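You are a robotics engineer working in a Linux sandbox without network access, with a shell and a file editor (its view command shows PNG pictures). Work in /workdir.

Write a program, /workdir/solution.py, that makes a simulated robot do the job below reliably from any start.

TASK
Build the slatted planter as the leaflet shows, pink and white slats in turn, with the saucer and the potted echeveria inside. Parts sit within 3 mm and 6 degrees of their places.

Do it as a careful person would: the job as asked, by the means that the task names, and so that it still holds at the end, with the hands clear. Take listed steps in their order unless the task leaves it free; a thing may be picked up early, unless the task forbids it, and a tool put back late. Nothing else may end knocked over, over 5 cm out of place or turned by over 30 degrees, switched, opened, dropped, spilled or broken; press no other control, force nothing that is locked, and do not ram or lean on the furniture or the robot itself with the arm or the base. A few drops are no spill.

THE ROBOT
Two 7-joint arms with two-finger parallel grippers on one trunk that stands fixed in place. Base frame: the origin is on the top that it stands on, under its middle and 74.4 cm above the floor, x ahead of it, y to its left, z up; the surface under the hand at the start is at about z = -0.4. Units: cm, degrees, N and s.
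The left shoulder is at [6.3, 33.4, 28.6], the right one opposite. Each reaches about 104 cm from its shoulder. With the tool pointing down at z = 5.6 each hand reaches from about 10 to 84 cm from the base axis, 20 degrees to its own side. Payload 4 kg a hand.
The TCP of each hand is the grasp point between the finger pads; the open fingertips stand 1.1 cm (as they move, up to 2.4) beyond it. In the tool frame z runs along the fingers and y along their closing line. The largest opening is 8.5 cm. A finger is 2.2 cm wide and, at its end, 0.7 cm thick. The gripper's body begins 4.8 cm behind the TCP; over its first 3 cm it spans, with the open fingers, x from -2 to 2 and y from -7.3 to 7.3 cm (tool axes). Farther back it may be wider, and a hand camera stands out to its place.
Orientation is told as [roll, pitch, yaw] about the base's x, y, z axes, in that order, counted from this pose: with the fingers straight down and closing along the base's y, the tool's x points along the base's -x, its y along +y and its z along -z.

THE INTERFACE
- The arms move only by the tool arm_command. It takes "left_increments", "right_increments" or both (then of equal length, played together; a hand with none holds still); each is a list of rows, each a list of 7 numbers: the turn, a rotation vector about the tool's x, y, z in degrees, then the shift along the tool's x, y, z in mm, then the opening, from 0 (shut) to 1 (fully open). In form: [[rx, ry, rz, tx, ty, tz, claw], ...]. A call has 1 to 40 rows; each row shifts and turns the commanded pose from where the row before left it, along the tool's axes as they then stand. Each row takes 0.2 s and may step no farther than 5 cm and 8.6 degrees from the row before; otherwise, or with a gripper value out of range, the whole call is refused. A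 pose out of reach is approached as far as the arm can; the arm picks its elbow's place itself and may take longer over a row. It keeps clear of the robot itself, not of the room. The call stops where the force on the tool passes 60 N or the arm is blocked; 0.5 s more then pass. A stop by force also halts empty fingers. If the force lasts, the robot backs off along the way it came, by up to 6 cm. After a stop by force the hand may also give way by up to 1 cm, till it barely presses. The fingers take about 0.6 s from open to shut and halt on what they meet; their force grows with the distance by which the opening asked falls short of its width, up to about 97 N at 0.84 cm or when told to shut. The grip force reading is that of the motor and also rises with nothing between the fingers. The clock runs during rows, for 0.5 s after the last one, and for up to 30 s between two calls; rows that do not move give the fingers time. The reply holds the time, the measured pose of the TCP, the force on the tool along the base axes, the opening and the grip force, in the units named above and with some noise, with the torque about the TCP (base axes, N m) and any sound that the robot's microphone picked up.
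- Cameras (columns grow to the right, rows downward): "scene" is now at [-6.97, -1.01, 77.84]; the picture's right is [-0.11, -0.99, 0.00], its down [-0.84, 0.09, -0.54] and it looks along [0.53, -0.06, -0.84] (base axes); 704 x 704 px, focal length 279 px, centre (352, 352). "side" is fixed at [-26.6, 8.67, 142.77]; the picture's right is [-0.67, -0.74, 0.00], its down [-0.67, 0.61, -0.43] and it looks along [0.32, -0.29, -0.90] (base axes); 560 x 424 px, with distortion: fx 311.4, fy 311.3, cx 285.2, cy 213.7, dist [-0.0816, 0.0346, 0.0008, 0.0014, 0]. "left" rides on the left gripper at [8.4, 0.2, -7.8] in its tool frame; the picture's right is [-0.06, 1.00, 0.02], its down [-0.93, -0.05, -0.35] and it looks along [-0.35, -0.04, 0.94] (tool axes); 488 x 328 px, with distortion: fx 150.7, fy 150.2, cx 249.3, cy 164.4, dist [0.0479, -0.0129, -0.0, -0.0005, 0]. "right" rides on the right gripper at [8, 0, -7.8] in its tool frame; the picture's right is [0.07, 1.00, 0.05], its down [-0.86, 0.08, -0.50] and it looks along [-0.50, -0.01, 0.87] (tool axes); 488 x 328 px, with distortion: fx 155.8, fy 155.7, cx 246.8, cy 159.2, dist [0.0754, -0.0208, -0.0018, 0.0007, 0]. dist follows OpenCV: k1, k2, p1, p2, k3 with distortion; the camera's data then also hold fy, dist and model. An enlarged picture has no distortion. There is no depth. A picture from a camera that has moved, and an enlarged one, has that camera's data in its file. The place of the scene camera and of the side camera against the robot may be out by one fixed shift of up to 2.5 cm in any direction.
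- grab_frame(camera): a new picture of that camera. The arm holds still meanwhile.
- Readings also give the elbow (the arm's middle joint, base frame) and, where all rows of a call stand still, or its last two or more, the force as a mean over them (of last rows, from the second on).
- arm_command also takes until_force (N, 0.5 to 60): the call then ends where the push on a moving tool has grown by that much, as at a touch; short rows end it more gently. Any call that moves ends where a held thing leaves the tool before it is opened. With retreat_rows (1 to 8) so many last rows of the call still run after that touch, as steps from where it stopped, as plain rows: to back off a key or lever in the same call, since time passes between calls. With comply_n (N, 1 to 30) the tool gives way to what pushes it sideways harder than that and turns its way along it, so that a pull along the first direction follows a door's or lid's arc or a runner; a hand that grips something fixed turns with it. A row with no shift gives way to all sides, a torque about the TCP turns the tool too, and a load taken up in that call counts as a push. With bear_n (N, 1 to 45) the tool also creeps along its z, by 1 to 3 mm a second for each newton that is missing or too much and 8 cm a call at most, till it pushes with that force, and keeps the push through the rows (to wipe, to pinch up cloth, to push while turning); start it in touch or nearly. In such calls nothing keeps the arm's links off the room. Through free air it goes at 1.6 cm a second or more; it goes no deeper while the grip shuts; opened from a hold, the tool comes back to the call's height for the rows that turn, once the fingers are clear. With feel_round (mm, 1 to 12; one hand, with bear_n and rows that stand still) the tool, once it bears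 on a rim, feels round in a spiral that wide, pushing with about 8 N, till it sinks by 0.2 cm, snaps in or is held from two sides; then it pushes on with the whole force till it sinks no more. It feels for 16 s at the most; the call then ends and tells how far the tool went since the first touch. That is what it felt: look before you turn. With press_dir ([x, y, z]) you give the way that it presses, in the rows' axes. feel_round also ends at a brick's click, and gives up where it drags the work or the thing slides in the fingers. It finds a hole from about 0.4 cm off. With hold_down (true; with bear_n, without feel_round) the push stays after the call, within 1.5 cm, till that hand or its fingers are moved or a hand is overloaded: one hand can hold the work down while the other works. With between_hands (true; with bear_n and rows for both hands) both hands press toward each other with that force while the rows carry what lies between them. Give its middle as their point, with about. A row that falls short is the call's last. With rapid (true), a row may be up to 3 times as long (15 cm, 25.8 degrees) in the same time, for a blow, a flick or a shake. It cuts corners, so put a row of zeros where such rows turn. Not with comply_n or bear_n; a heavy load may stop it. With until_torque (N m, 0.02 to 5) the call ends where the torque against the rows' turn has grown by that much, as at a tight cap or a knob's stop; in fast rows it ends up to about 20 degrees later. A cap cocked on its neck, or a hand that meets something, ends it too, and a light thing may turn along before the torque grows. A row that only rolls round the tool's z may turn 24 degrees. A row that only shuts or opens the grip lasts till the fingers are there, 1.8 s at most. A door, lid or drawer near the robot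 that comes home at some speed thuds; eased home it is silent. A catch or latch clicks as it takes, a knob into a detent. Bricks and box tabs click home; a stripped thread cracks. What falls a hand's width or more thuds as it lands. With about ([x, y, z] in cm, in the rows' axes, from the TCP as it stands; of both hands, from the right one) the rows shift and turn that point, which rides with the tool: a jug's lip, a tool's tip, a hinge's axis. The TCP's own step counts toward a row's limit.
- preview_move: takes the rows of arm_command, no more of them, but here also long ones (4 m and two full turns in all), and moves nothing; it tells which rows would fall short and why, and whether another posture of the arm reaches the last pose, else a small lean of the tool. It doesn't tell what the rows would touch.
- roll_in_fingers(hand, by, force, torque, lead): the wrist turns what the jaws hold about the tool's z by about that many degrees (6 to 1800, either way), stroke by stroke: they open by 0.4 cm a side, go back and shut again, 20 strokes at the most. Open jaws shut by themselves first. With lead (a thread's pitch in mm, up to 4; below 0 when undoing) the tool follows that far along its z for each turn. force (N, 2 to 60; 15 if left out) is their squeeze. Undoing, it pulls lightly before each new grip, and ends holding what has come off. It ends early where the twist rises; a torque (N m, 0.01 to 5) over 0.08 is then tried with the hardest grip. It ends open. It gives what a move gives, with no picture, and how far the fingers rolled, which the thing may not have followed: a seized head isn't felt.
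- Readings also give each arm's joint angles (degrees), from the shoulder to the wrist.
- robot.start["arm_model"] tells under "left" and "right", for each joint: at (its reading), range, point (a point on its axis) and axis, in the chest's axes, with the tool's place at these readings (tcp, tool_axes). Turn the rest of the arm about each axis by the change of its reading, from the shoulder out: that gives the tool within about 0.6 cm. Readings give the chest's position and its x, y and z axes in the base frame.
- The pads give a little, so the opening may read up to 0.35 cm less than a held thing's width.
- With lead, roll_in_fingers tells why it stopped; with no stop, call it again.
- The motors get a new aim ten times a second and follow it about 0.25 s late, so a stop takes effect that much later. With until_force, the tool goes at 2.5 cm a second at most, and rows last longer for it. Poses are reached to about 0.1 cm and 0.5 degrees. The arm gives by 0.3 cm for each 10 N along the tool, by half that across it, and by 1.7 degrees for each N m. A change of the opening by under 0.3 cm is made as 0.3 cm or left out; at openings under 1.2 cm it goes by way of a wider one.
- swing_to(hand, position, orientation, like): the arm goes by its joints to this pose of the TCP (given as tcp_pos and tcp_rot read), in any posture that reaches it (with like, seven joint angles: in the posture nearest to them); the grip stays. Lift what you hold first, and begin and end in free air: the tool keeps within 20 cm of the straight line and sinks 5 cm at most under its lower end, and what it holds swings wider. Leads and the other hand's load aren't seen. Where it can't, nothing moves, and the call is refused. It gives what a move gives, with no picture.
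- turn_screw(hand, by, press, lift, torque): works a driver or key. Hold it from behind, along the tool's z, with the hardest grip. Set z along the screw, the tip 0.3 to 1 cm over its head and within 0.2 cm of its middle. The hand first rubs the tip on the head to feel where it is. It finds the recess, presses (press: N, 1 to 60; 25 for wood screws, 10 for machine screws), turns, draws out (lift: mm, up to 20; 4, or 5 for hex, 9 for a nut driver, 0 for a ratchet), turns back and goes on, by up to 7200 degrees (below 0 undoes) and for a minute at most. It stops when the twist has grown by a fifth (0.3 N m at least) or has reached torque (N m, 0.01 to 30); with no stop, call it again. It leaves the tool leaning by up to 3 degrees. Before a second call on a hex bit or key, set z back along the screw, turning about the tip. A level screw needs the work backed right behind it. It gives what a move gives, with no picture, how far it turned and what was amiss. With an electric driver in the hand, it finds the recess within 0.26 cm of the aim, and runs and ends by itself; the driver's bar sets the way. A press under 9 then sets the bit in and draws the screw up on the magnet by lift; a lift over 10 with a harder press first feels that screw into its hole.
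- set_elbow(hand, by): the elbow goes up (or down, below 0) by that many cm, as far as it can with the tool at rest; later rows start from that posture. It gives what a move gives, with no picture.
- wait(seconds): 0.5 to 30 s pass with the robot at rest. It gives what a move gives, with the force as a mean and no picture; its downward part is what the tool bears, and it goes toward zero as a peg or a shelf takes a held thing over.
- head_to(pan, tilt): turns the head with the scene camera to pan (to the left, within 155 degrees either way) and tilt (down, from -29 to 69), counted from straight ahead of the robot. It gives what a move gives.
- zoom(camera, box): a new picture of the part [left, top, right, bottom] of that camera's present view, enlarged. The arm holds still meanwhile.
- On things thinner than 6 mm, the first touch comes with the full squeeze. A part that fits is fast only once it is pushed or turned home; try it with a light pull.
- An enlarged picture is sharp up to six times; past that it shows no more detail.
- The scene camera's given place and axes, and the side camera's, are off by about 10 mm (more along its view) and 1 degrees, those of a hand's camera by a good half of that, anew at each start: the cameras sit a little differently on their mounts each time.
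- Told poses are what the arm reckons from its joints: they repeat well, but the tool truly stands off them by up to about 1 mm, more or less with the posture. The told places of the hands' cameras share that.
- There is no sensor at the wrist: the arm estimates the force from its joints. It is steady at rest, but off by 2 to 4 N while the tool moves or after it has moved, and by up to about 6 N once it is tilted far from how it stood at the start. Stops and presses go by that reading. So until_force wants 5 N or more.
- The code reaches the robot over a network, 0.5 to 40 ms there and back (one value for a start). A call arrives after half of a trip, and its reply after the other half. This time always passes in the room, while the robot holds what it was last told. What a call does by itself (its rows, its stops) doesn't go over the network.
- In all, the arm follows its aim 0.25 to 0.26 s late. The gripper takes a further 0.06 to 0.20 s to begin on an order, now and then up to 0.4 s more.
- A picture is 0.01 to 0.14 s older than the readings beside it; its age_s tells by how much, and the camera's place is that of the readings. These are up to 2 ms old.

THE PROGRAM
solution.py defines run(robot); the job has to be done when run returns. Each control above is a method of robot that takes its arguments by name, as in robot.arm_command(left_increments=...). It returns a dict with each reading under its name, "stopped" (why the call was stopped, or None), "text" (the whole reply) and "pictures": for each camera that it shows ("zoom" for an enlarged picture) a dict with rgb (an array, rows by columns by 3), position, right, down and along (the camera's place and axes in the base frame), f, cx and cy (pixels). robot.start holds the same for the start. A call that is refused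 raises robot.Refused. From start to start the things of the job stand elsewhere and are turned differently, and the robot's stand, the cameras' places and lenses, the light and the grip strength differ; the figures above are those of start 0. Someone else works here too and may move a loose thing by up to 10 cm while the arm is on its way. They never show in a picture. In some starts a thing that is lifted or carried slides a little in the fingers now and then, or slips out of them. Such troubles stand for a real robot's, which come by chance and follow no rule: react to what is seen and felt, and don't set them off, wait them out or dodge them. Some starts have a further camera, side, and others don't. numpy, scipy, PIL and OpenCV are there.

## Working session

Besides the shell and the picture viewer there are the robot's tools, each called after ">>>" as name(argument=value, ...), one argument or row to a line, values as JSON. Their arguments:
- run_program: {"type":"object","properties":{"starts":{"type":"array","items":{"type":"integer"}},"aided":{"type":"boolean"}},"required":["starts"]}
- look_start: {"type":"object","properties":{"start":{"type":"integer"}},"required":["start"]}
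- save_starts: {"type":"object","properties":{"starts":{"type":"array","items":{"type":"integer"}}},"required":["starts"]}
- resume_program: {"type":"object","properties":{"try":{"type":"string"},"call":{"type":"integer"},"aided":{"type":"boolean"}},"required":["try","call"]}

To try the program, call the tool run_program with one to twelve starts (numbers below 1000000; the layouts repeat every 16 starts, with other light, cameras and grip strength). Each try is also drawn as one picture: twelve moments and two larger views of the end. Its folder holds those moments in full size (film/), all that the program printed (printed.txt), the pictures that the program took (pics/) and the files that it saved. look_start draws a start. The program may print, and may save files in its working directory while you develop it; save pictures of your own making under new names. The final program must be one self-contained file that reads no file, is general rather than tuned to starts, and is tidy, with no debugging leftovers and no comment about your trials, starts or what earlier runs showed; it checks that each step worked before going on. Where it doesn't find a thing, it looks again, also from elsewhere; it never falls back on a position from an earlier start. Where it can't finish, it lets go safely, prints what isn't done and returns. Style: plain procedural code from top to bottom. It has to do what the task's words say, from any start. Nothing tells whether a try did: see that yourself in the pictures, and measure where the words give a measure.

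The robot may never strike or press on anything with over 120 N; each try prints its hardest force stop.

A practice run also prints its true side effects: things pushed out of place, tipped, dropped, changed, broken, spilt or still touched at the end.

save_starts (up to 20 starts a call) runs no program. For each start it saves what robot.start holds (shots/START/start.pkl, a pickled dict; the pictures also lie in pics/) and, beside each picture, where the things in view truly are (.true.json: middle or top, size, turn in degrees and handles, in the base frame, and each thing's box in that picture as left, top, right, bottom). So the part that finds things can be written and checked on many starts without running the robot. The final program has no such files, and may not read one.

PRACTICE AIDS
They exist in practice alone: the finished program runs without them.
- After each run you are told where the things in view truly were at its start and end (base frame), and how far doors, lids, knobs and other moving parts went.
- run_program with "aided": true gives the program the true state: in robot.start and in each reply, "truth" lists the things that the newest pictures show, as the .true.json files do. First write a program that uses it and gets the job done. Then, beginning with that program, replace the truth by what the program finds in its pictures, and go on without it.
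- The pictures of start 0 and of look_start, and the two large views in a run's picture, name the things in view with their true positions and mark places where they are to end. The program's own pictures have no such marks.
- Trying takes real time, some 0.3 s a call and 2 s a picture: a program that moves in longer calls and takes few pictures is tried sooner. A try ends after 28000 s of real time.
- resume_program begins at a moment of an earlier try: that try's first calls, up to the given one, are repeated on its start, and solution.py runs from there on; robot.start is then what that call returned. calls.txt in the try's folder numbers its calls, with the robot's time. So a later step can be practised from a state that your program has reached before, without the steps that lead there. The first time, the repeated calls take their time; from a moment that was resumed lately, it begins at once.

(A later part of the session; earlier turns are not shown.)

>>> run_program(
  starts=[208,209,210,211,212,213,214,215,218,219,222,223],
  aided=true,
)

```text
start 208: the program ran to its end; ended at 1180 s after 840 calls; force stops 0; side effects: none; picture: runs/019_start208/film.png
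truly, at the start (base frame, cm): pink slat middle [26.5, 15.9, 4.3], turned 88.0 degrees; white slat middle [25.4, -14.2, 4.3], turned 88.0 degrees; pink slat middle [26.9, 28.0, 4.3], turned 88.0 degrees; white slat middle [26.8, 24.0, 4.3], turned 88.0 degrees; pink slat middle [25.1, -22.3, 4.3], turned 88.0 degrees; white slat middle [25.3, -18.2, 4.3], turned 88.0 degrees; pink slat middle [26.7, 20.0, 4.3], turned 88.0 degrees; white slat middle [25.6, -10.2, 4.3], turned 88.0 degrees; top ring middle [39.6, 21.5, 1.9], turned -119.0 degrees; drip saucer middle [34.9, -14.4, 1.6], turned 69.0 degrees; potted echeveria middle [32.6, -27.4, 5.7], turned 143.0 degrees; planter leaflet middle [61.6, 3.0, 12.9], turned -91.0 degrees; planter project board middle [34.6, 2.5, 0.8], turned -92.0 degrees; planter base middle [30.8, 2.7, 1.4], turned -92.0 degrees; yellow t-shirt middle [29.1, 58.4, 3.1], its own corners (two of the hem, then the upper outer ends) [[23.0, 56.2, -0.2], [28.2, 60.7, -0.2], [39.6, 56.9, -0.2], [31.4, 54.4, -0.3]], the middle of its top edge [30.6, 56.2, 7.3], 17% lying open
truly, at the end (base frame, cm): pink slat middle [34.7, 2.6, 4.6], turned 88.0 degrees; white slat middle [27.9, 0.1, 4.6], turned -48.0 degrees; pink slat middle [31.0, 6.6, 4.6], turned 178.0 degrees; white slat middle [33.7, 5.4, 4.6], turned 132.0 degrees; pink slat middle [26.9, 2.9, 4.6], turned -93.0 degrees; white slat middle [28.2, 5.6, 4.6], turned 43.0 degrees; pink slat middle [30.6, -1.2, 4.6], turned 177.0 degrees; white slat middle [33.4, -0.1, 4.6], turned 43.0 degrees; top ring middle [30.8, 2.8, 7.5], turned -138.0 degrees; drip saucer middle [30.8, 2.8, 2.2], turned 97.0 degrees; potted echeveria middle [30.8, 2.7, 6.7], turned 96.0 degrees; yellow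 t-shirt middle [29.1, 58.4, 3.1], its own corners (two of the hem, then the upper outer ends) [[23.0, 56.2, -0.2], [28.2, 60.7, -0.2], [39.6, 56.9, -0.2], [31.4, 54.4, -0.3]], the middle of its top edge [30.6, 56.2, 7.3], 17% lying open
The planter is built.

start 209: the program ran to its end; ended at 1359 s after 948 calls; force stops 0; side effects: none; picture: runs/019_start209/film.png
truly, at the start (base frame, cm): pink slat middle [23.4, 18.5, 4.5], turned -78.0 degrees; white slat middle [24.3, 14.4, 4.5], turned -79.0 degrees; pink slat middle [25.2, 10.4, 4.5], turned 103.0 degrees; white slat middle [26.1, 6.3, 4.5], turned 103.0 degrees; pink slat middle [32.0, -20.1, 4.5], turned 103.0 degrees; white slat middle [33.8, -28.2, 4.5], turned 103.0 degrees; pink slat middle [32.9, -24.1, 4.5], turned 103.0 degrees; white slat middle [34.7, -32.2, 4.5], turned -77.0 degrees; top ring middle [39.5, 15.5, 2.0], turned -93.0 degrees; drip saucer middle [50.2, -13.5, 1.6], turned 117.0 degrees; potted echeveria middle [53.8, -27.1, 5.9], turned 96.0 degrees; planter leaflet middle [64.4, 1.0, 12.9], turned -77.0 degrees; planter project board middle [37.8, -4.9, 0.8], turned -77.0 degrees; planter base middle [33.9, -5.8, 1.4], turned -77.0 degrees
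truly, at the end (base frame, cm): pink slat middle [34.8, -9.6, 4.8], turned 12.0 degrees; white slat middle [36.1, -2.2, 4.8], turned -33.0 degrees; pink slat middle [37.8, -4.7, 4.8], turned 102.0 degrees; white slat middle [30.5, -3.4, 4.8], turned 57.0 degrees; pink slat middle [29.9, -6.5, 4.8], turned 102.0 degrees; white slat middle [31.7, -9.0, 4.8], turned 147.0 degrees; pink slat middle [33.0, -1.7, 4.8], turned -168.0 degrees; white slat middle [37.3, -7.8, 4.8], turned 57.0 degrees; top ring middle [33.9, -5.6, 7.8], turned -123.0 degrees; drip saucer middle [34.0, -5.7, 2.3], turned 153.0 degrees; potted echeveria middle [34.0, -5.7, 7.0], turned -94.0 degrees; cactus middle [14.4, -54.8, 7.7], turned -95.0 degrees; yellow t-shirt middle [18.3, 47.7, 3.2], its own corners (two of the hem, then the upper outer ends) [[12.9, 44.0, -0.2], [16.8, 49.7, -0.2], [28.8, 49.0, -0.2], [21.5, 44.4, -0.2]], the middle of its top edge [20.3, 45.9, 7.3], 17% lying open; brush pot middle [48.3, 54.0, 4.4], turned -54.0 degrees
The planter is built.

start 210: the program ran to its end; ended at 409 s after 229 calls; force stops 0; side effects: none; picture: runs/019_start210/film.png
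truly, at the start (base frame, cm): pink slat middle [23.8, 20.7, 4.3], turned -86.0 degrees; white slat middle [22.9, 32.4, 4.3], turned 94.0 degrees; pink slat middle [23.2, 28.5, 4.3], turned 94.0 degrees; white slat middle [26.0, -8.6, 4.3], turned -86.0 degrees; pink slat middle [25.7, -4.7, 4.3], turned 94.0 degrees; white slat middle [26.3, -12.5, 4.3], turned 94.0 degrees; pink slat middle [23.5, 24.6, 4.3], turned 94.0 degrees; white slat middle [26.6, -16.4, 4.3], turned 94.0 degrees; top ring middle [35.3, 28.7, 1.9], turned -71.0 degrees; drip saucer middle [44.2, 12.0, 1.6], turned 30.0 degrees; potted echeveria middle [36.9, -19.4, 5.6], turned 82.0 degrees; planter base middle [29.4, 8.4, 1.4], turned -86.0 degrees; planter project board middle [33.1, 8.7, 0.9], turned -86.0 degrees; planter leaflet middle [60.0, 9.3, 13.0], turned -87.0 degrees; brush pot middle [41.4, 65.6, 4.5], turned -17.0 degrees; yellow t-shirt middle [21.3, 63.6, 3.2], its own corners (two of the hem, then the upper outer ends) [[15.5, 60.6, -0.1], [20.2, 65.7, -0.1], [32.0, 63.3, -0.1], [24.0, 59.8, -0.2]], the middle of its top edge [23.1, 61.5, 7.4], 17% lying open
truly, at the end (base frame, cm): pink slat middle [23.8, 20.7, 4.3], turned -86.0 degrees; white slat middle [22.9, 32.4, 4.3], turned 94.0 degrees; pink slat middle [25.6, 8.0, 4.6], turned -86.0 degrees; white slat middle [26.0, -8.6, 4.3], turned -86.0 degrees; pink slat middle [25.2, 3.5, 1.1], turned 44.0 degrees; white slat middle [26.3, -12.5, 4.3], turned 94.0 degrees; pink slat middle [23.5, 24.6, 4.3], turned 94.0 degrees; white slat middle [26.6, -16.4, 4.3], turned 94.0 degrees; top ring middle [35.3, 28.7, 1.9], turned -71.0 degrees; drip saucer middle [29.4, 8.2, 2.3], turned 26.0 degrees; potted echeveria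 middle [36.9, -19.4, 5.6], turned 82.0 degrees; yellow t-shirt middle [21.3, 63.6, 3.2], its own corners (two of the hem, then the upper outer ends) [[15.5, 60.6, -0.1], [20.2, 65.7, -0.1], [32.0, 63.3, -0.1], [24.0, 59.8, -0.2]], the middle of its top edge [23.1, 61.5, 7.4], 17% lying open; brush pot middle [41.4, 65.6, 4.5], turned -17.0 degrees; clear tub middle [-2.1, 58.9, 6.3], turned -49.0 degrees
FAILED pink slat [25.21  3.53  1.12]  v61
The planter is built.

start 211: the program ran to its end; ended at 1304 s after 949 calls; force stops 0; side effects: none; picture: runs/019_start211/film.png
truly, at the start (base frame, cm): pink slat middle [26.1, 11.5, 4.5], turned -82.0 degrees; white slat middle [30.5, -18.4, 4.5], turned -82.0 degrees; pink slat middle [24.9, 19.5, 4.5], turned 98.0 degrees; white slat middle [31.1, -22.4, 4.5], turned -82.0 degrees; pink slat middle [31.7, -26.4, 4.5], turned 98.0 degrees; white slat middle [24.4, 23.5, 4.5], turned -82.0 degrees; pink slat middle [25.5, 15.5, 4.5], turned -82.0 degrees; white slat middle [29.9, -14.4, 4.5], turned 98.0 degrees; top ring middle [38.0, 19.4, 2.1], turned 98.0 degrees; drip saucer middle [43.2, 3.8, 1.8], turned 95.0 degrees; potted echeveria middle [38.0, -30.3, 5.9], turned -121.0 degrees; planter leaflet middle [62.4, 9.4, 13.1], turned -81.0 degrees; planter base middle [32.8, -0.8, 1.6], turned -82.0 degrees; planter project board middle [36.5, -0.2, 1.0], turned -82.0 degrees
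truly, at the end (base frame, cm): pink slat middle [33.2, -4.6, 4.8], turned -173.0 degrees; white slat middle [35.2, 2.3, 4.8], turned 142.0 degrees; pink slat middle [32.3, 3.1, 4.8], turned -173.0 degrees; white slat middle [35.9, -3.2, 4.8], turned -128.0 degrees; pink slat middle [36.7, -0.3, 4.8], turned -83.0 degrees; white slat middle [29.7, 1.6, 4.8], turned 52.0 degrees; pink slat middle [28.9, -1.2, 4.8], turned -84.0 degrees; white slat middle [30.4, -3.8, 4.8], turned 142.0 degrees; top ring middle [32.8, -0.8, 7.7], turned 52.0 degrees; drip saucer middle [32.9, -0.8, 2.4], turned 56.0 degrees; potted echeveria middle [32.7, -0.8, 6.9], turned -67.0 degrees; yellow t-shirt middle [21.0, 53.7, 3.3], its own corners (two of the hem, then the upper outer ends) [[15.4, 50.4, 0.0], [19.7, 55.8, 0.0], [31.6, 54.2, 0.0], [24.0, 50.2, -0.1]], the middle of its top edge [22.9, 51.8, 7.5], 17% lying open
The planter is built.

start 212: the program ran to its end; ended at 511 s after 266 calls; force stops 0; side effects: none; picture: runs/019_start212/film.png
truly, at the start (base frame, cm): pink slat middle [26.6, 33.3, 4.2], turned 92.0 degrees; white slat middle [26.9, 25.2, 4.2], turned 92.0 degrees; pink slat middle [28.6, -13.6, 4.2], turned -88.0 degrees; white slat middle [26.7, 29.2, 4.2], turned -88.0 degrees; pink slat middle [28.7, -17.7, 4.2], turned 92.0 degrees; white slat middle [27.1, 21.1, 4.2], turned 92.0 degrees; pink slat middle [28.4, -9.5, 4.2], turned 92.0 degrees; white slat middle [28.2, -5.5, 4.2], turned 92.0 degrees; top ring middle [37.0, 27.8, 1.7], turned -157.0 degrees; drip saucer middle [49.8, -3.5, 1.4], turned -86.0 degrees; potted echeveria middle [39.2, -20.6, 5.5], turned -122.0 degrees; planter leaflet middle [63.4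, 10.2, 12.7], turned -89.0 degrees; planter project board middle [36.4, 8.2, 0.6], turned -88.0 degrees; planter base middle [32.5, 8.0, 1.2], turned -88.0 degrees
truly, at the end (base frame, cm): pink slat middle [30.1, 26.0, 1.5], turned 52.0 degrees; white slat middle [35.9, 43.2, 3.8], turned -176.0 degrees; pink slat middle [28.6, -13.6, 4.2], turned -88.0 degrees; white slat middle [26.7, 29.3, 4.2], turned -88.0 degrees; pink slat middle [28.7, -17.7, 4.2], turned 92.0 degrees; white slat middle [27.1, 21.1, 4.2], turned 92.0 degrees; pink slat middle [28.4, -9.5, 4.2], turned 92.0 degrees; white slat middle [28.2, -5.5, 4.2], turned 92.0 degrees; top ring middle [37.0, 27.8, 1.7], turned -157.0 degrees; drip saucer middle [32.5, 8.0, 2.1], turned -174.0 degrees; potted echeveria middle [39.2, -20.6, 5.5], turned -122.0 degrees; yellow t-shirt middle [26.4, 63.4, 2.9], its own corners (two of the hem, then the upper outer ends) [[20.6, 60.7, -0.4], [25.4, 65.7, -0.4], [37.1, 62.8, -0.4], [29.0, 59.6, -0.5]], the middle of its top edge [28.1, 61.3, 7.1], 17% lying open; cactus middle [61.5, 56.1, 7.5], turned -128.0 degrees
FAILED pink slat [30.19 25.97  1.47] lost v95
The planter is built.

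start 213: the program ran to its end; ended at 1418 s after 947 calls; force stops 0; side effects: none; picture: runs/019_start213/film.png
truly, at the start (base frame, cm): pink slat middle [25.1, -22.4, 4.0], turned -99.0 degrees; white slat middle [31.4, 18.2, 4.0], turned 81.0 degrees; pink slat middle [30.2, 10.5, 4.0], turned -99.0 degrees; white slat middle [30.8, 14.3, 4.0], turned -99.0 degrees; pink slat middle [25.7, -18.5, 4.0], turned 81.0 degrees; white slat middle [24.5, -26.2, 4.0], turned 81.0 degrees; pink slat middle [29.6, 6.6, 4.0], turned -99.0 degrees; white slat middle [23.9, -30.1, 4.0], turned 81.0 degrees; top ring middle [41.1, 10.3, 1.6], turned -71.0 degrees; drip saucer middle [45.4, -24.5, 1.3], turned 114.0 degrees; potted echeveria middle [31.1, -34.3, 5.3], turned 7.0 degrees; planter leaflet middle [62.9, -11.4, 12.7], turned -99.0 degrees; planter base middle [32.2, -6.7, 1.1], turned -99.0 degrees; planter project board middle [35.9, -7.2, 0.5], turned -99.0 degrees; cactus middle [57.3, -56.8, 7.5], turned 69.0 degrees
truly, at the end (base frame, cm): pink slat middle [28.4, -6.1, 4.3], turned -98.0 degrees; white slat middle [29.2, -8.9, 4.3], turned 127.0 degrees; pink slat middle [35.9, -7.1, 4.3], turned -98.0 degrees; white slat middle [29.9, -3.6, 4.3], turned 38.0 degrees; pink slat middle [31.6, -10.4, 4.3], turned -8.0 degrees; white slat middle [34.5, -9.8, 4.3], turned -143.0 degrees; pink slat middle [32.7, -2.9, 4.3], turned -7.0 degrees; white slat middle [35.2, -4.3, 4.3], turned 128.0 degrees; top ring middle [32.1, -6.6, 7.6], turned 127.0 degrees; drip saucer middle [32.0, -6.7, 1.9], turned 121.0 degrees; potted echeveria middle [32.2, -6.8, 6.3], turned 51.0 degrees; yellow t-shirt middle [37.0, 48.9, 2.9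], its own corners (two of the hem, then the upper outer ends) [[30.7, 47.4, -0.4], [36.4, 51.3, -0.4], [47.3, 46.2, -0.4], [38.8, 44.6, -0.5]], the middle of its top edge [38.2, 46.5, 7.1], 17% lying open; cactus middle [57.3, -56.8, 7.5], turned 69.0 degrees; clear tub middle [60.9, 44.1, 6.0], turned 37.0 degrees
FAILED pink slat [33.27 -8.59  1.56] lost v260
The planter is built.

start 214: the program ran to its end; ended at 1514 s after 1031 calls; force stops 0; side effects: none; picture: runs/019_start214/film.png
truly, at the start (base frame, cm): pink slat middle [33.3, 27.3, 3.8], turned -103.0 degrees; white slat middle [35.1, 35.1, 3.8], turned -103.0 degrees; pink slat middle [24.0, -13.2, 3.8], turned -103.0 degrees; white slat middle [32.4, 23.5, 3.8], turned 77.0 degrees; pink slat middle [26.6, -1.7, 3.8], turned 77.0 degrees; white slat middle [34.2, 31.2, 3.8], turned 77.0 degrees; pink slat middle [24.8, -9.4, 3.8], turned 77.0 degrees; white slat middle [25.7, -5.5, 3.8], turned 77.0 degrees; top ring middle [46.6, 25.2, 1.3], turned 74.0 degrees; drip saucer middle [35.9, -3.2, 1.0], turned 59.0 degrees; potted echeveria middle [29.7, -17.5, 5.1], turned 38.0 degrees; planter base middle [34.1, 9.8, 0.8], turned -103.0 degrees; planter project board middle [37.8, 9.0, 0.3], turned -103.0 degrees; planter leaflet middle [64.4, 4.6, 12.4], turned -102.0 degrees
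truly, at the end (base frame, cm): pink slat middle [34.8, 13.5, 4.0], turned 167.0 degrees; white slat middle [37.2, 11.8, 4.0], turned 123.0 degrees; pink slat middle [33.1, 6.0, 4.0], turned 168.0 degrees; white slat middle [30.7, 7.6, 4.0], turned -58.0 degrees; pink slat middle [30.2, 10.6, 4.0], turned 77.0 degrees; white slat middle [31.9, 13.0, 4.0], turned -148.0 degrees; pink slat middle [37.7, 8.9, 4.0], turned -103.0 degrees; white slat middle [36.0, 6.5, 4.0], turned 33.0 degrees; top ring middle [34.0, 9.7, 6.9], turned 33.0 degrees; drip saucer middle [34.0, 9.7, 1.7], turned 61.0 degrees; potted echeveria middle [33.9, 9.7, 6.1], turned 59.0 degrees; brush pot middle [16.1, 63.0, 3.9], turned -104.0 degrees; yellow t-shirt middle [42.9, 64.9, 2.6], its own corners (two of the hem, then the upper outer ends) [[36.5, 63.8, -0.7], [42.5, 67.3, -0.7], [53.0, 61.5, -0.7], [44.4, 60.5, -0.8]], the middle of its top edge [43.9, 62.4, 6.8], 17% lying open
The planter is built.

start 215: the program ran to its end; ended at 864 s after 629 calls; force stops 0; side effects: pc slat2 was dropped, not set down; picture: runs/019_start215/film.png
truly, at the start (base frame, cm): pink slat middle [21.4, 23.1, 4.4], turned 100.0 degrees; white slat middle [22.8, 14.9, 4.4], turned 100.0 degrees; pink slat middle [22.1, 19.0, 4.4], turned 100.0 degrees; white slat middle [23.5, 10.8, 4.4], turned 100.0 degrees; pink slat middle [30.1, -28.4, 4.4], turned -80.0 degrees; white slat middle [28.0, -16.1, 4.4], turned -80.0 degrees; pink slat middle [29.4, -24.3, 4.4], turned 100.0 degrees; white slat middle [28.7, -20.2, 4.4], turned 100.0 degrees; top ring middle [34.7, 18.3, 1.8], turned -101.0 degrees; drip saucer middle [47.1, -3.6, 1.5], turned -68.0 degrees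; potted echeveria middle [41.9, -28.8, 5.8], turned -48.0 degrees; planter leaflet middle [61.5, 3.4, 12.8], turned -80.0 degrees; planter project board middle [34.6, -1.1, 0.7], turned -80.0 degrees; planter base middle [30.6, -1.8, 1.3], turned -80.0 degrees
truly, at the end (base frame, cm): pink slat middle [30.1, -28.4, 4.4], turned 100.0 degrees; white slat middle [22.8, 14.9, 4.4], turned 100.0 degrees; pink slat middle [24.0, 15.8, 5.4], turned 99.0 degrees; white slat middle [29.4, -24.3, 4.4], turned 100.0 degrees; pink slat middle [31.2, -5.7, 4.7], turned -171.0 degrees; white slat middle [28.0, -16.1, 4.4], turned -80.0 degrees; pink slat middle [23.5, 10.7, 4.4], turned 100.0 degrees; white slat middle [28.7, -20.2, 4.4], turned 100.0 degrees; top ring middle [34.8, 30.3, 0.9], turned -131.0 degrees; drip saucer middle [30.7, -1.6, 2.2], turned -79.0 degrees; potted echeveria middle [41.9, -28.8, 5.8], turned -48.0 degrees; cactus middle [38.8, 58.7, 7.6], turned 117.0 degrees; yellow t-shirt middle [17.8, 52.4, 3.0], its own corners (two of the hem, then the upper outer ends) [[12.3, 49.0, -0.4], [16.5, 54.5, -0.4], [28.4, 53.1, -0.4], [20.8, 49.0, -0.4]], the middle of its top edge [19.7, 50.5, 7.2], 17% lying open
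FAILED pink slat [23.95 15.74  5.31]  v155
The planter is built.

start 218: the program ran to its end; ended at 1581 s after 1043 calls; force stops 2, the hardest at 66 N; side effects: none; picture: runs/019_start218/film.png
truly, at the start (base frame, cm): pink slat middle [21.2, -17.2, 3.7], turned 77.0 degrees; white slat middle [23.8, -5.7, 3.7], turned -103.0 degrees; pink slat middle [29.5, 19.2, 3.7], turned 79.0 degrees; white slat middle [31.3, 26.9, 3.7], turned -103.0 degrees; pink slat middle [30.4, 23.1, 3.7], turned -103.0 degrees; white slat middle [22.1, -13.3, 3.7], turned 77.0 degrees; pink slat middle [22.9, -9.5, 3.7], turned 77.0 degrees; white slat middle [32.1, 30.7, 3.7], turned 77.0 degrees; top ring middle [44.9, 21.8, 1.3], turned 98.0 degrees; drip saucer middle [46.4, -1.4, 1.0], turned 135.0 degrees; potted echeveria middle [32.0, -25.1, 5.0], turned -51.0 degrees; planter leaflet middle [63.4, 7.9, 12.4], turned -102.0 degrees; planter project board middle [34.9, 4.9, 0.2], turned -103.0 degrees; planter base middle [31.2, 5.7, 0.8], turned -103.0 degrees; cactus middle [74.7, 43.1, 7.2], turned 127.0 degrees; yellow t-shirt middle [39.9, 60.8, 2.6], its own corners (two of the hem, then the upper outer ends) [[33.5, 59.7, -0.8], [39.4, 63.2, -0.8], [49.9, 57.4, -0.7], [41.4, 56.5, -0.8]], the middle of its top edge [40.9, 58.3, 6.8], 17% lying open
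truly, at the end (base frame, cm): pink slat middle [35.1, 4.9, 4.0], turned -103.0 degrees; white slat middle [29.3, 9.0, 4.0], turned -147.0 degrees; pink slat middle [27.6, 6.7, 4.0], turned 77.0 degrees; white slat middle [31.3, 26.9, 3.7], turned -103.0 degrees; pink slat middle [32.2, 9.5, 4.0], turned 168.0 degrees; white slat middle [33.4, 2.6, 4.0], turned 32.0 degrees; pink slat middle [30.5, 2.1, 4.0], turned 168.0 degrees; white slat middle [32.1, 30.7, 3.7], turned 77.0 degrees; top ring middle [43.5, 16.8, 1.0], turned -85.0 degrees; drip saucer middle [31.3, 5.8, 1.6], turned 67.0 degrees; potted echeveria middle [32.0, -25.1, 5.0], turned -51.0 degrees; yellow t-shirt middle [39.9, 60.8, 2.6], its own corners (two of the hem, then the upper outer ends) [[33.5, 59.7, -0.8], [39.4, 63.2, -0.8], [49.9, 57.4, -0.7], [41.4, 56.5, -0.8]], the middle of its top edge [40.9, 58.3, 6.8], 17% lying open
FAILED white slat [32.09 30.64  3.1 ]  v272
The planter is built.

start 219: the program ran to its end; ended at 1231 s after 844 calls; force stops 0; side effects: none; picture: runs/019_start219/film.png
truly, at the start (base frame, cm): pink slat middle [21.2, -21.9, 4.3], turned -96.0 degrees; white slat middle [25.9, 23.3, 4.3], turned 84.0 degrees; pink slat middle [25.5, 19.3, 4.3], turned 84.0 degrees; white slat middle [22.4, -10.1, 4.3], turned 84.0 degrees; pink slat middle [25.1, 15.4, 4.3], turned 84.0 degrees; white slat middle [22.0, -14.1, 4.3], turned 84.0 degrees; pink slat middle [21.6, -18.0, 4.3], turned 84.0 degrees; white slat middle [26.3, 27.2, 4.3], turned 83.0 degrees; top ring middle [37.4, 20.5, 1.9], turned -73.0 degrees; drip saucer middle [38.0, 0.2, 1.6], turned -70.0 degrees; potted echeveria middle [37.2, -24.6, 5.6], turned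 180.0 degrees; planter leaflet middle [58.1, -7.1, 13.0], turned -97.0 degrees; brush pot middle [69.0, 46.6, 4.5], turned 140.0 degrees; clear tub middle [54.0, 56.9, 6.3], turned -39.0 degrees; planter project board middle [32.2, 1.8, 0.8], turned -96.0 degrees; planter base middle [28.4, 2.1, 1.4], turned -96.0 degrees
truly, at the end (base frame, cm): pink slat middle [28.1, -1.6, 4.6], turned -5.0 degrees; white slat middle [30.9, -0.7, 4.6], turned -140.0 degrees; pink slat middle [24.5, 2.5, 4.6], turned 85.0 degrees; white slat middle [25.4, -0.3, 4.6], turned 131.0 degrees; pink slat middle [32.2, 1.9, 4.6], turned 85.0 degrees; white slat middle [31.3, 4.7, 4.6], turned 130.0 degrees; pink slat middle [28.7, 6.0, 4.6], turned 175.0 degrees; white slat middle [25.9, 5.2, 4.6], turned 40.0 degrees; top ring middle [28.3, 2.2, 7.5], turned -95.0 degrees; drip saucer middle [28.4, 2.3, 2.3], turned -106.0 degrees; potted echeveria middle [28.3, 2.3, 6.7], turned -138.0 degrees; yellow t-shirt middle [30.4, 57.9, 3.2], its own corners (two of the hem, then the upper outer ends) [[24.2, 56.0, -0.1], [29.7, 60.2, -0.1], [40.9, 55.7, -0.1], [32.4, 53.7, -0.2]], the middle of its top edge [31.8, 55.5, 7.4], 17% lying open; clear tub middle [54.0, 56.9, 6.3], turned -39.0 degrees
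The planter is built.

start 222: the program ran to its end; ended at 1262 s after 837 calls; force stops 1, the hardest at 88 N; side effects: none; picture: runs/019_start222/film.png
truly, at the start (base frame, cm): pink slat middle [26.2, -19.4, 4.7], turned 83.0 degrees; white slat middle [31.0, 19.7, 4.7], turned 83.0 degrees; pink slat middle [31.5, 23.8, 4.7], turned 83.0 degrees; white slat middle [30.5, 15.6, 4.7], turned 83.0 degrees; pink slat middle [25.7, -23.6, 4.7], turned -97.0 degrees; white slat middle [32.0, 27.9, 4.7], turned 83.0 degrees; pink slat middle [26.7, -15.3, 4.7], turned 83.0 degrees; white slat middle [27.2, -11.2, 4.7], turned -97.0 degrees; top ring middle [44.4, 20.1, 2.2], turned 57.0 degrees; drip saucer middle [45.9, 2.7, 1.8], turned -127.0 degrees; potted echeveria middle [43.4, -28.3, 6.1], turned 137.0 degrees; planter base middle [33.7, 1.6, 1.6], turned -97.0 degrees; planter project board middle [37.7, 1.1, 1.0], turned -97.0 degrees; planter leaflet middle [64.6, -0.5, 13.1], turned -97.0 degrees
truly, at the end (base frame, cm): pink slat middle [34.3, 5.4, 5.0], turned 173.0 degrees; white slat middle [30.7, -1.1, 5.0], turned 127.0 degrees; pink slat middle [29.8, 1.9, 5.0], turned -98.0 degrees; white slat middle [31.3, 4.6, 5.0], turned -142.0 degrees; pink slat middle [33.3, -2.6, 5.0], turned 173.0 degrees; white slat middle [37.0, 4.0, 5.0], turned 129.0 degrees; pink slat middle [37.9, 1.0, 5.0], turned 83.0 degrees; white slat middle [36.4, -1.7, 5.0], turned -142.0 degrees; top ring middle [33.8, 1.5, 8.0], turned 38.0 degrees; drip saucer middle [33.8, 1.4, 2.5], turned 161.0 degrees; potted echeveria middle [33.7, 1.4, 7.1], turned -178.0 degrees; yellow t-shirt middle [36.8, 57.3, 3.3], its own corners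 (two of the hem, then the upper outer ends) [[30.6, 55.5, 0.0], [36.2, 59.6, 0.0], [47.2, 54.9, 0.0], [38.8, 53.1, -0.1]], the middle of its top edge [38.1, 54.9, 7.5], 17% lying open; brush pot middle [64.4, 50.7, 4.6], turned -20.0 degrees
The planter is built.

start 223: the program ran to its end; ended at 1235 s after 883 calls; force stops 0; side effects: none; picture: runs/019_start223/film.png
truly, at the start (base frame, cm): pink slat middle [31.0, -22.8, 4.4], turned 98.0 degrees; white slat middle [24.3, 22.8, 4.4], turned -82.0 degrees; pink slat middle [24.9, 18.8, 4.4], turned 98.0 degrees; white slat middle [29.8, -14.9, 4.4], turned 98.0 degrees; pink slat middle [26.1, 10.9, 4.4], turned 98.0 degrees; white slat middle [25.5, 14.8, 4.4], turned -82.0 degrees; pink slat middle [30.4, -18.9, 4.4], turned 98.0 degrees; white slat middle [31.6, -26.8, 4.4], turned 98.0 degrees; top ring middle [36.3, 18.8, 2.0], turned -62.0 degrees; drip saucer middle [45.9, 3.7, 1.7], turned 18.0 degrees; potted echeveria middle [47.7, -21.8, 5.8], turned 56.0 degrees; planter leaflet middle [63.4, 3.1, 13.0], turned -82.0 degrees; planter project board middle [36.4, -0.8, 0.9], turned -82.0 degrees; planter base middle [32.7, -1.3, 1.5], turned -82.0 degrees; cactus middle [60.9, 45.3, 7.8], turned 130.0 degrees
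truly, at the end (base frame, cm): pink slat middle [33.2, -5.1, 4.7], turned 8.0 degrees; white slat middle [30.3, -4.3, 4.7], turned -37.0 degrees; pink slat middle [28.8, -1.8, 4.7], turned 99.0 degrees; white slat middle [29.5, 1.1, 4.7], turned 53.0 degrees; pink slat middle [32.1, 2.6, 4.7], turned -172.0 degrees; white slat middle [35.0, 1.9, 4.7], turned -37.0 degrees; pink slat middle [36.5, -0.6, 4.7], turned 98.0 degrees; white slat middle [35.8, -3.5, 4.7], turned 53.0 degrees; top ring middle [32.6, -1.2, 7.6], turned -126.0 degrees; drip saucer middle [32.7, -1.2, 2.4], turned 101.0 degrees; potted echeveria middle [32.6, -1.1, 6.8], turned -122.0 degrees; yellow t-shirt middle [20.9, 53.2, 3.3], its own corners (two of the hem, then the upper outer ends) [[15.4, 49.9, -0.1], [19.7, 55.3, -0.1], [31.6, 53.6, -0.1], [23.9, 49.6, -0.1]], the middle of its top edge [22.8, 51.2, 7.5], 17% lying open; clear tub middle [46.9, 59.4, 6.3], turned -69.0 degrees; cactus middle [1.9, 50.1, 7.8], turned -174.0 degrees; cactus middle [60.9, 45.3, 7.8], turned 130.0 degrees
The planter is built.
```

```bash
cd /workdir/dev && ls && python sd.py 019 && wc -l p*.py && cat mk.sh
```

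```text
cal.pkl
drop.py
e1.py
e2.py
ed.py
hook.py
lib0.py
mk.sh
ml.py
mont.py
off.py
p1.py
p2.py
p3.py
p4.py
res.py
sd.py
sm.py
state.py
t1.py
t2.py
t3.py
t4.py
t5.py
t6.py
t7.py
t8.py
t9.py
v.py
start208 v33 slat/pink cdschcj v56
start209 v122 slat/white cdsNmNcaNmcachc v152
start210 v52 slat/pink cdsNmN v61 FAIL
start211 v46 slat/pink cdscaschc v74 | v144 slat/white cdscjjjjjjjjac v188
start212 v17 saucer/blue cdssssc v50 | v50 slat/pink cdsNmcassssssss v95 FAIL
start213 v51 slat/pink cdschcR v73 | v184 ring/wood cdschcac v210 | v210 pot/clay cdsU v223 | v223 ring/wood U v227 | v227 slat/pink sNsNs v260 FAIL
start214 v168 slat/white cdsCchc v189 | v207 pot/clay !s!cacaDscacdscDscacac v273
start215 v94 slat/pink cdsNmNcaNmNcaNmNcaNmNcaNmNcaNmNcaNmNcaNmNcaNmNca v155 FAIL
start218 v17 saucer/blue cdsCCCCCCsc v56 | v86 slat/pink cds!CsDCDCcachc v131 | v131 slat/pink cds!caschc v161 | v193 slat/white cdsNsNsNmNcaNmNcaNmNcaNmNcaNmNcaNmNcaNmNcaNmNcaNmNca v272 FAIL
start219 
start222 v130 slat/white cds!Cschc v161
start223 v17 saucer/blue cdschaCCsc v49
105 of 110
  288 p1.py
  211 p2.py
  406 p3.py
  583 p4.py
 1488 total
#!/bin/bash
# mk.sh [extra dev files]: builds solution.py
cd /workdir/dev; cat p1.py p2.py p3.py p4.py "$@" > ../solution.py; python -c "exec(open('/workdir/solution.py').read())" && wc -l ../solution.py
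```

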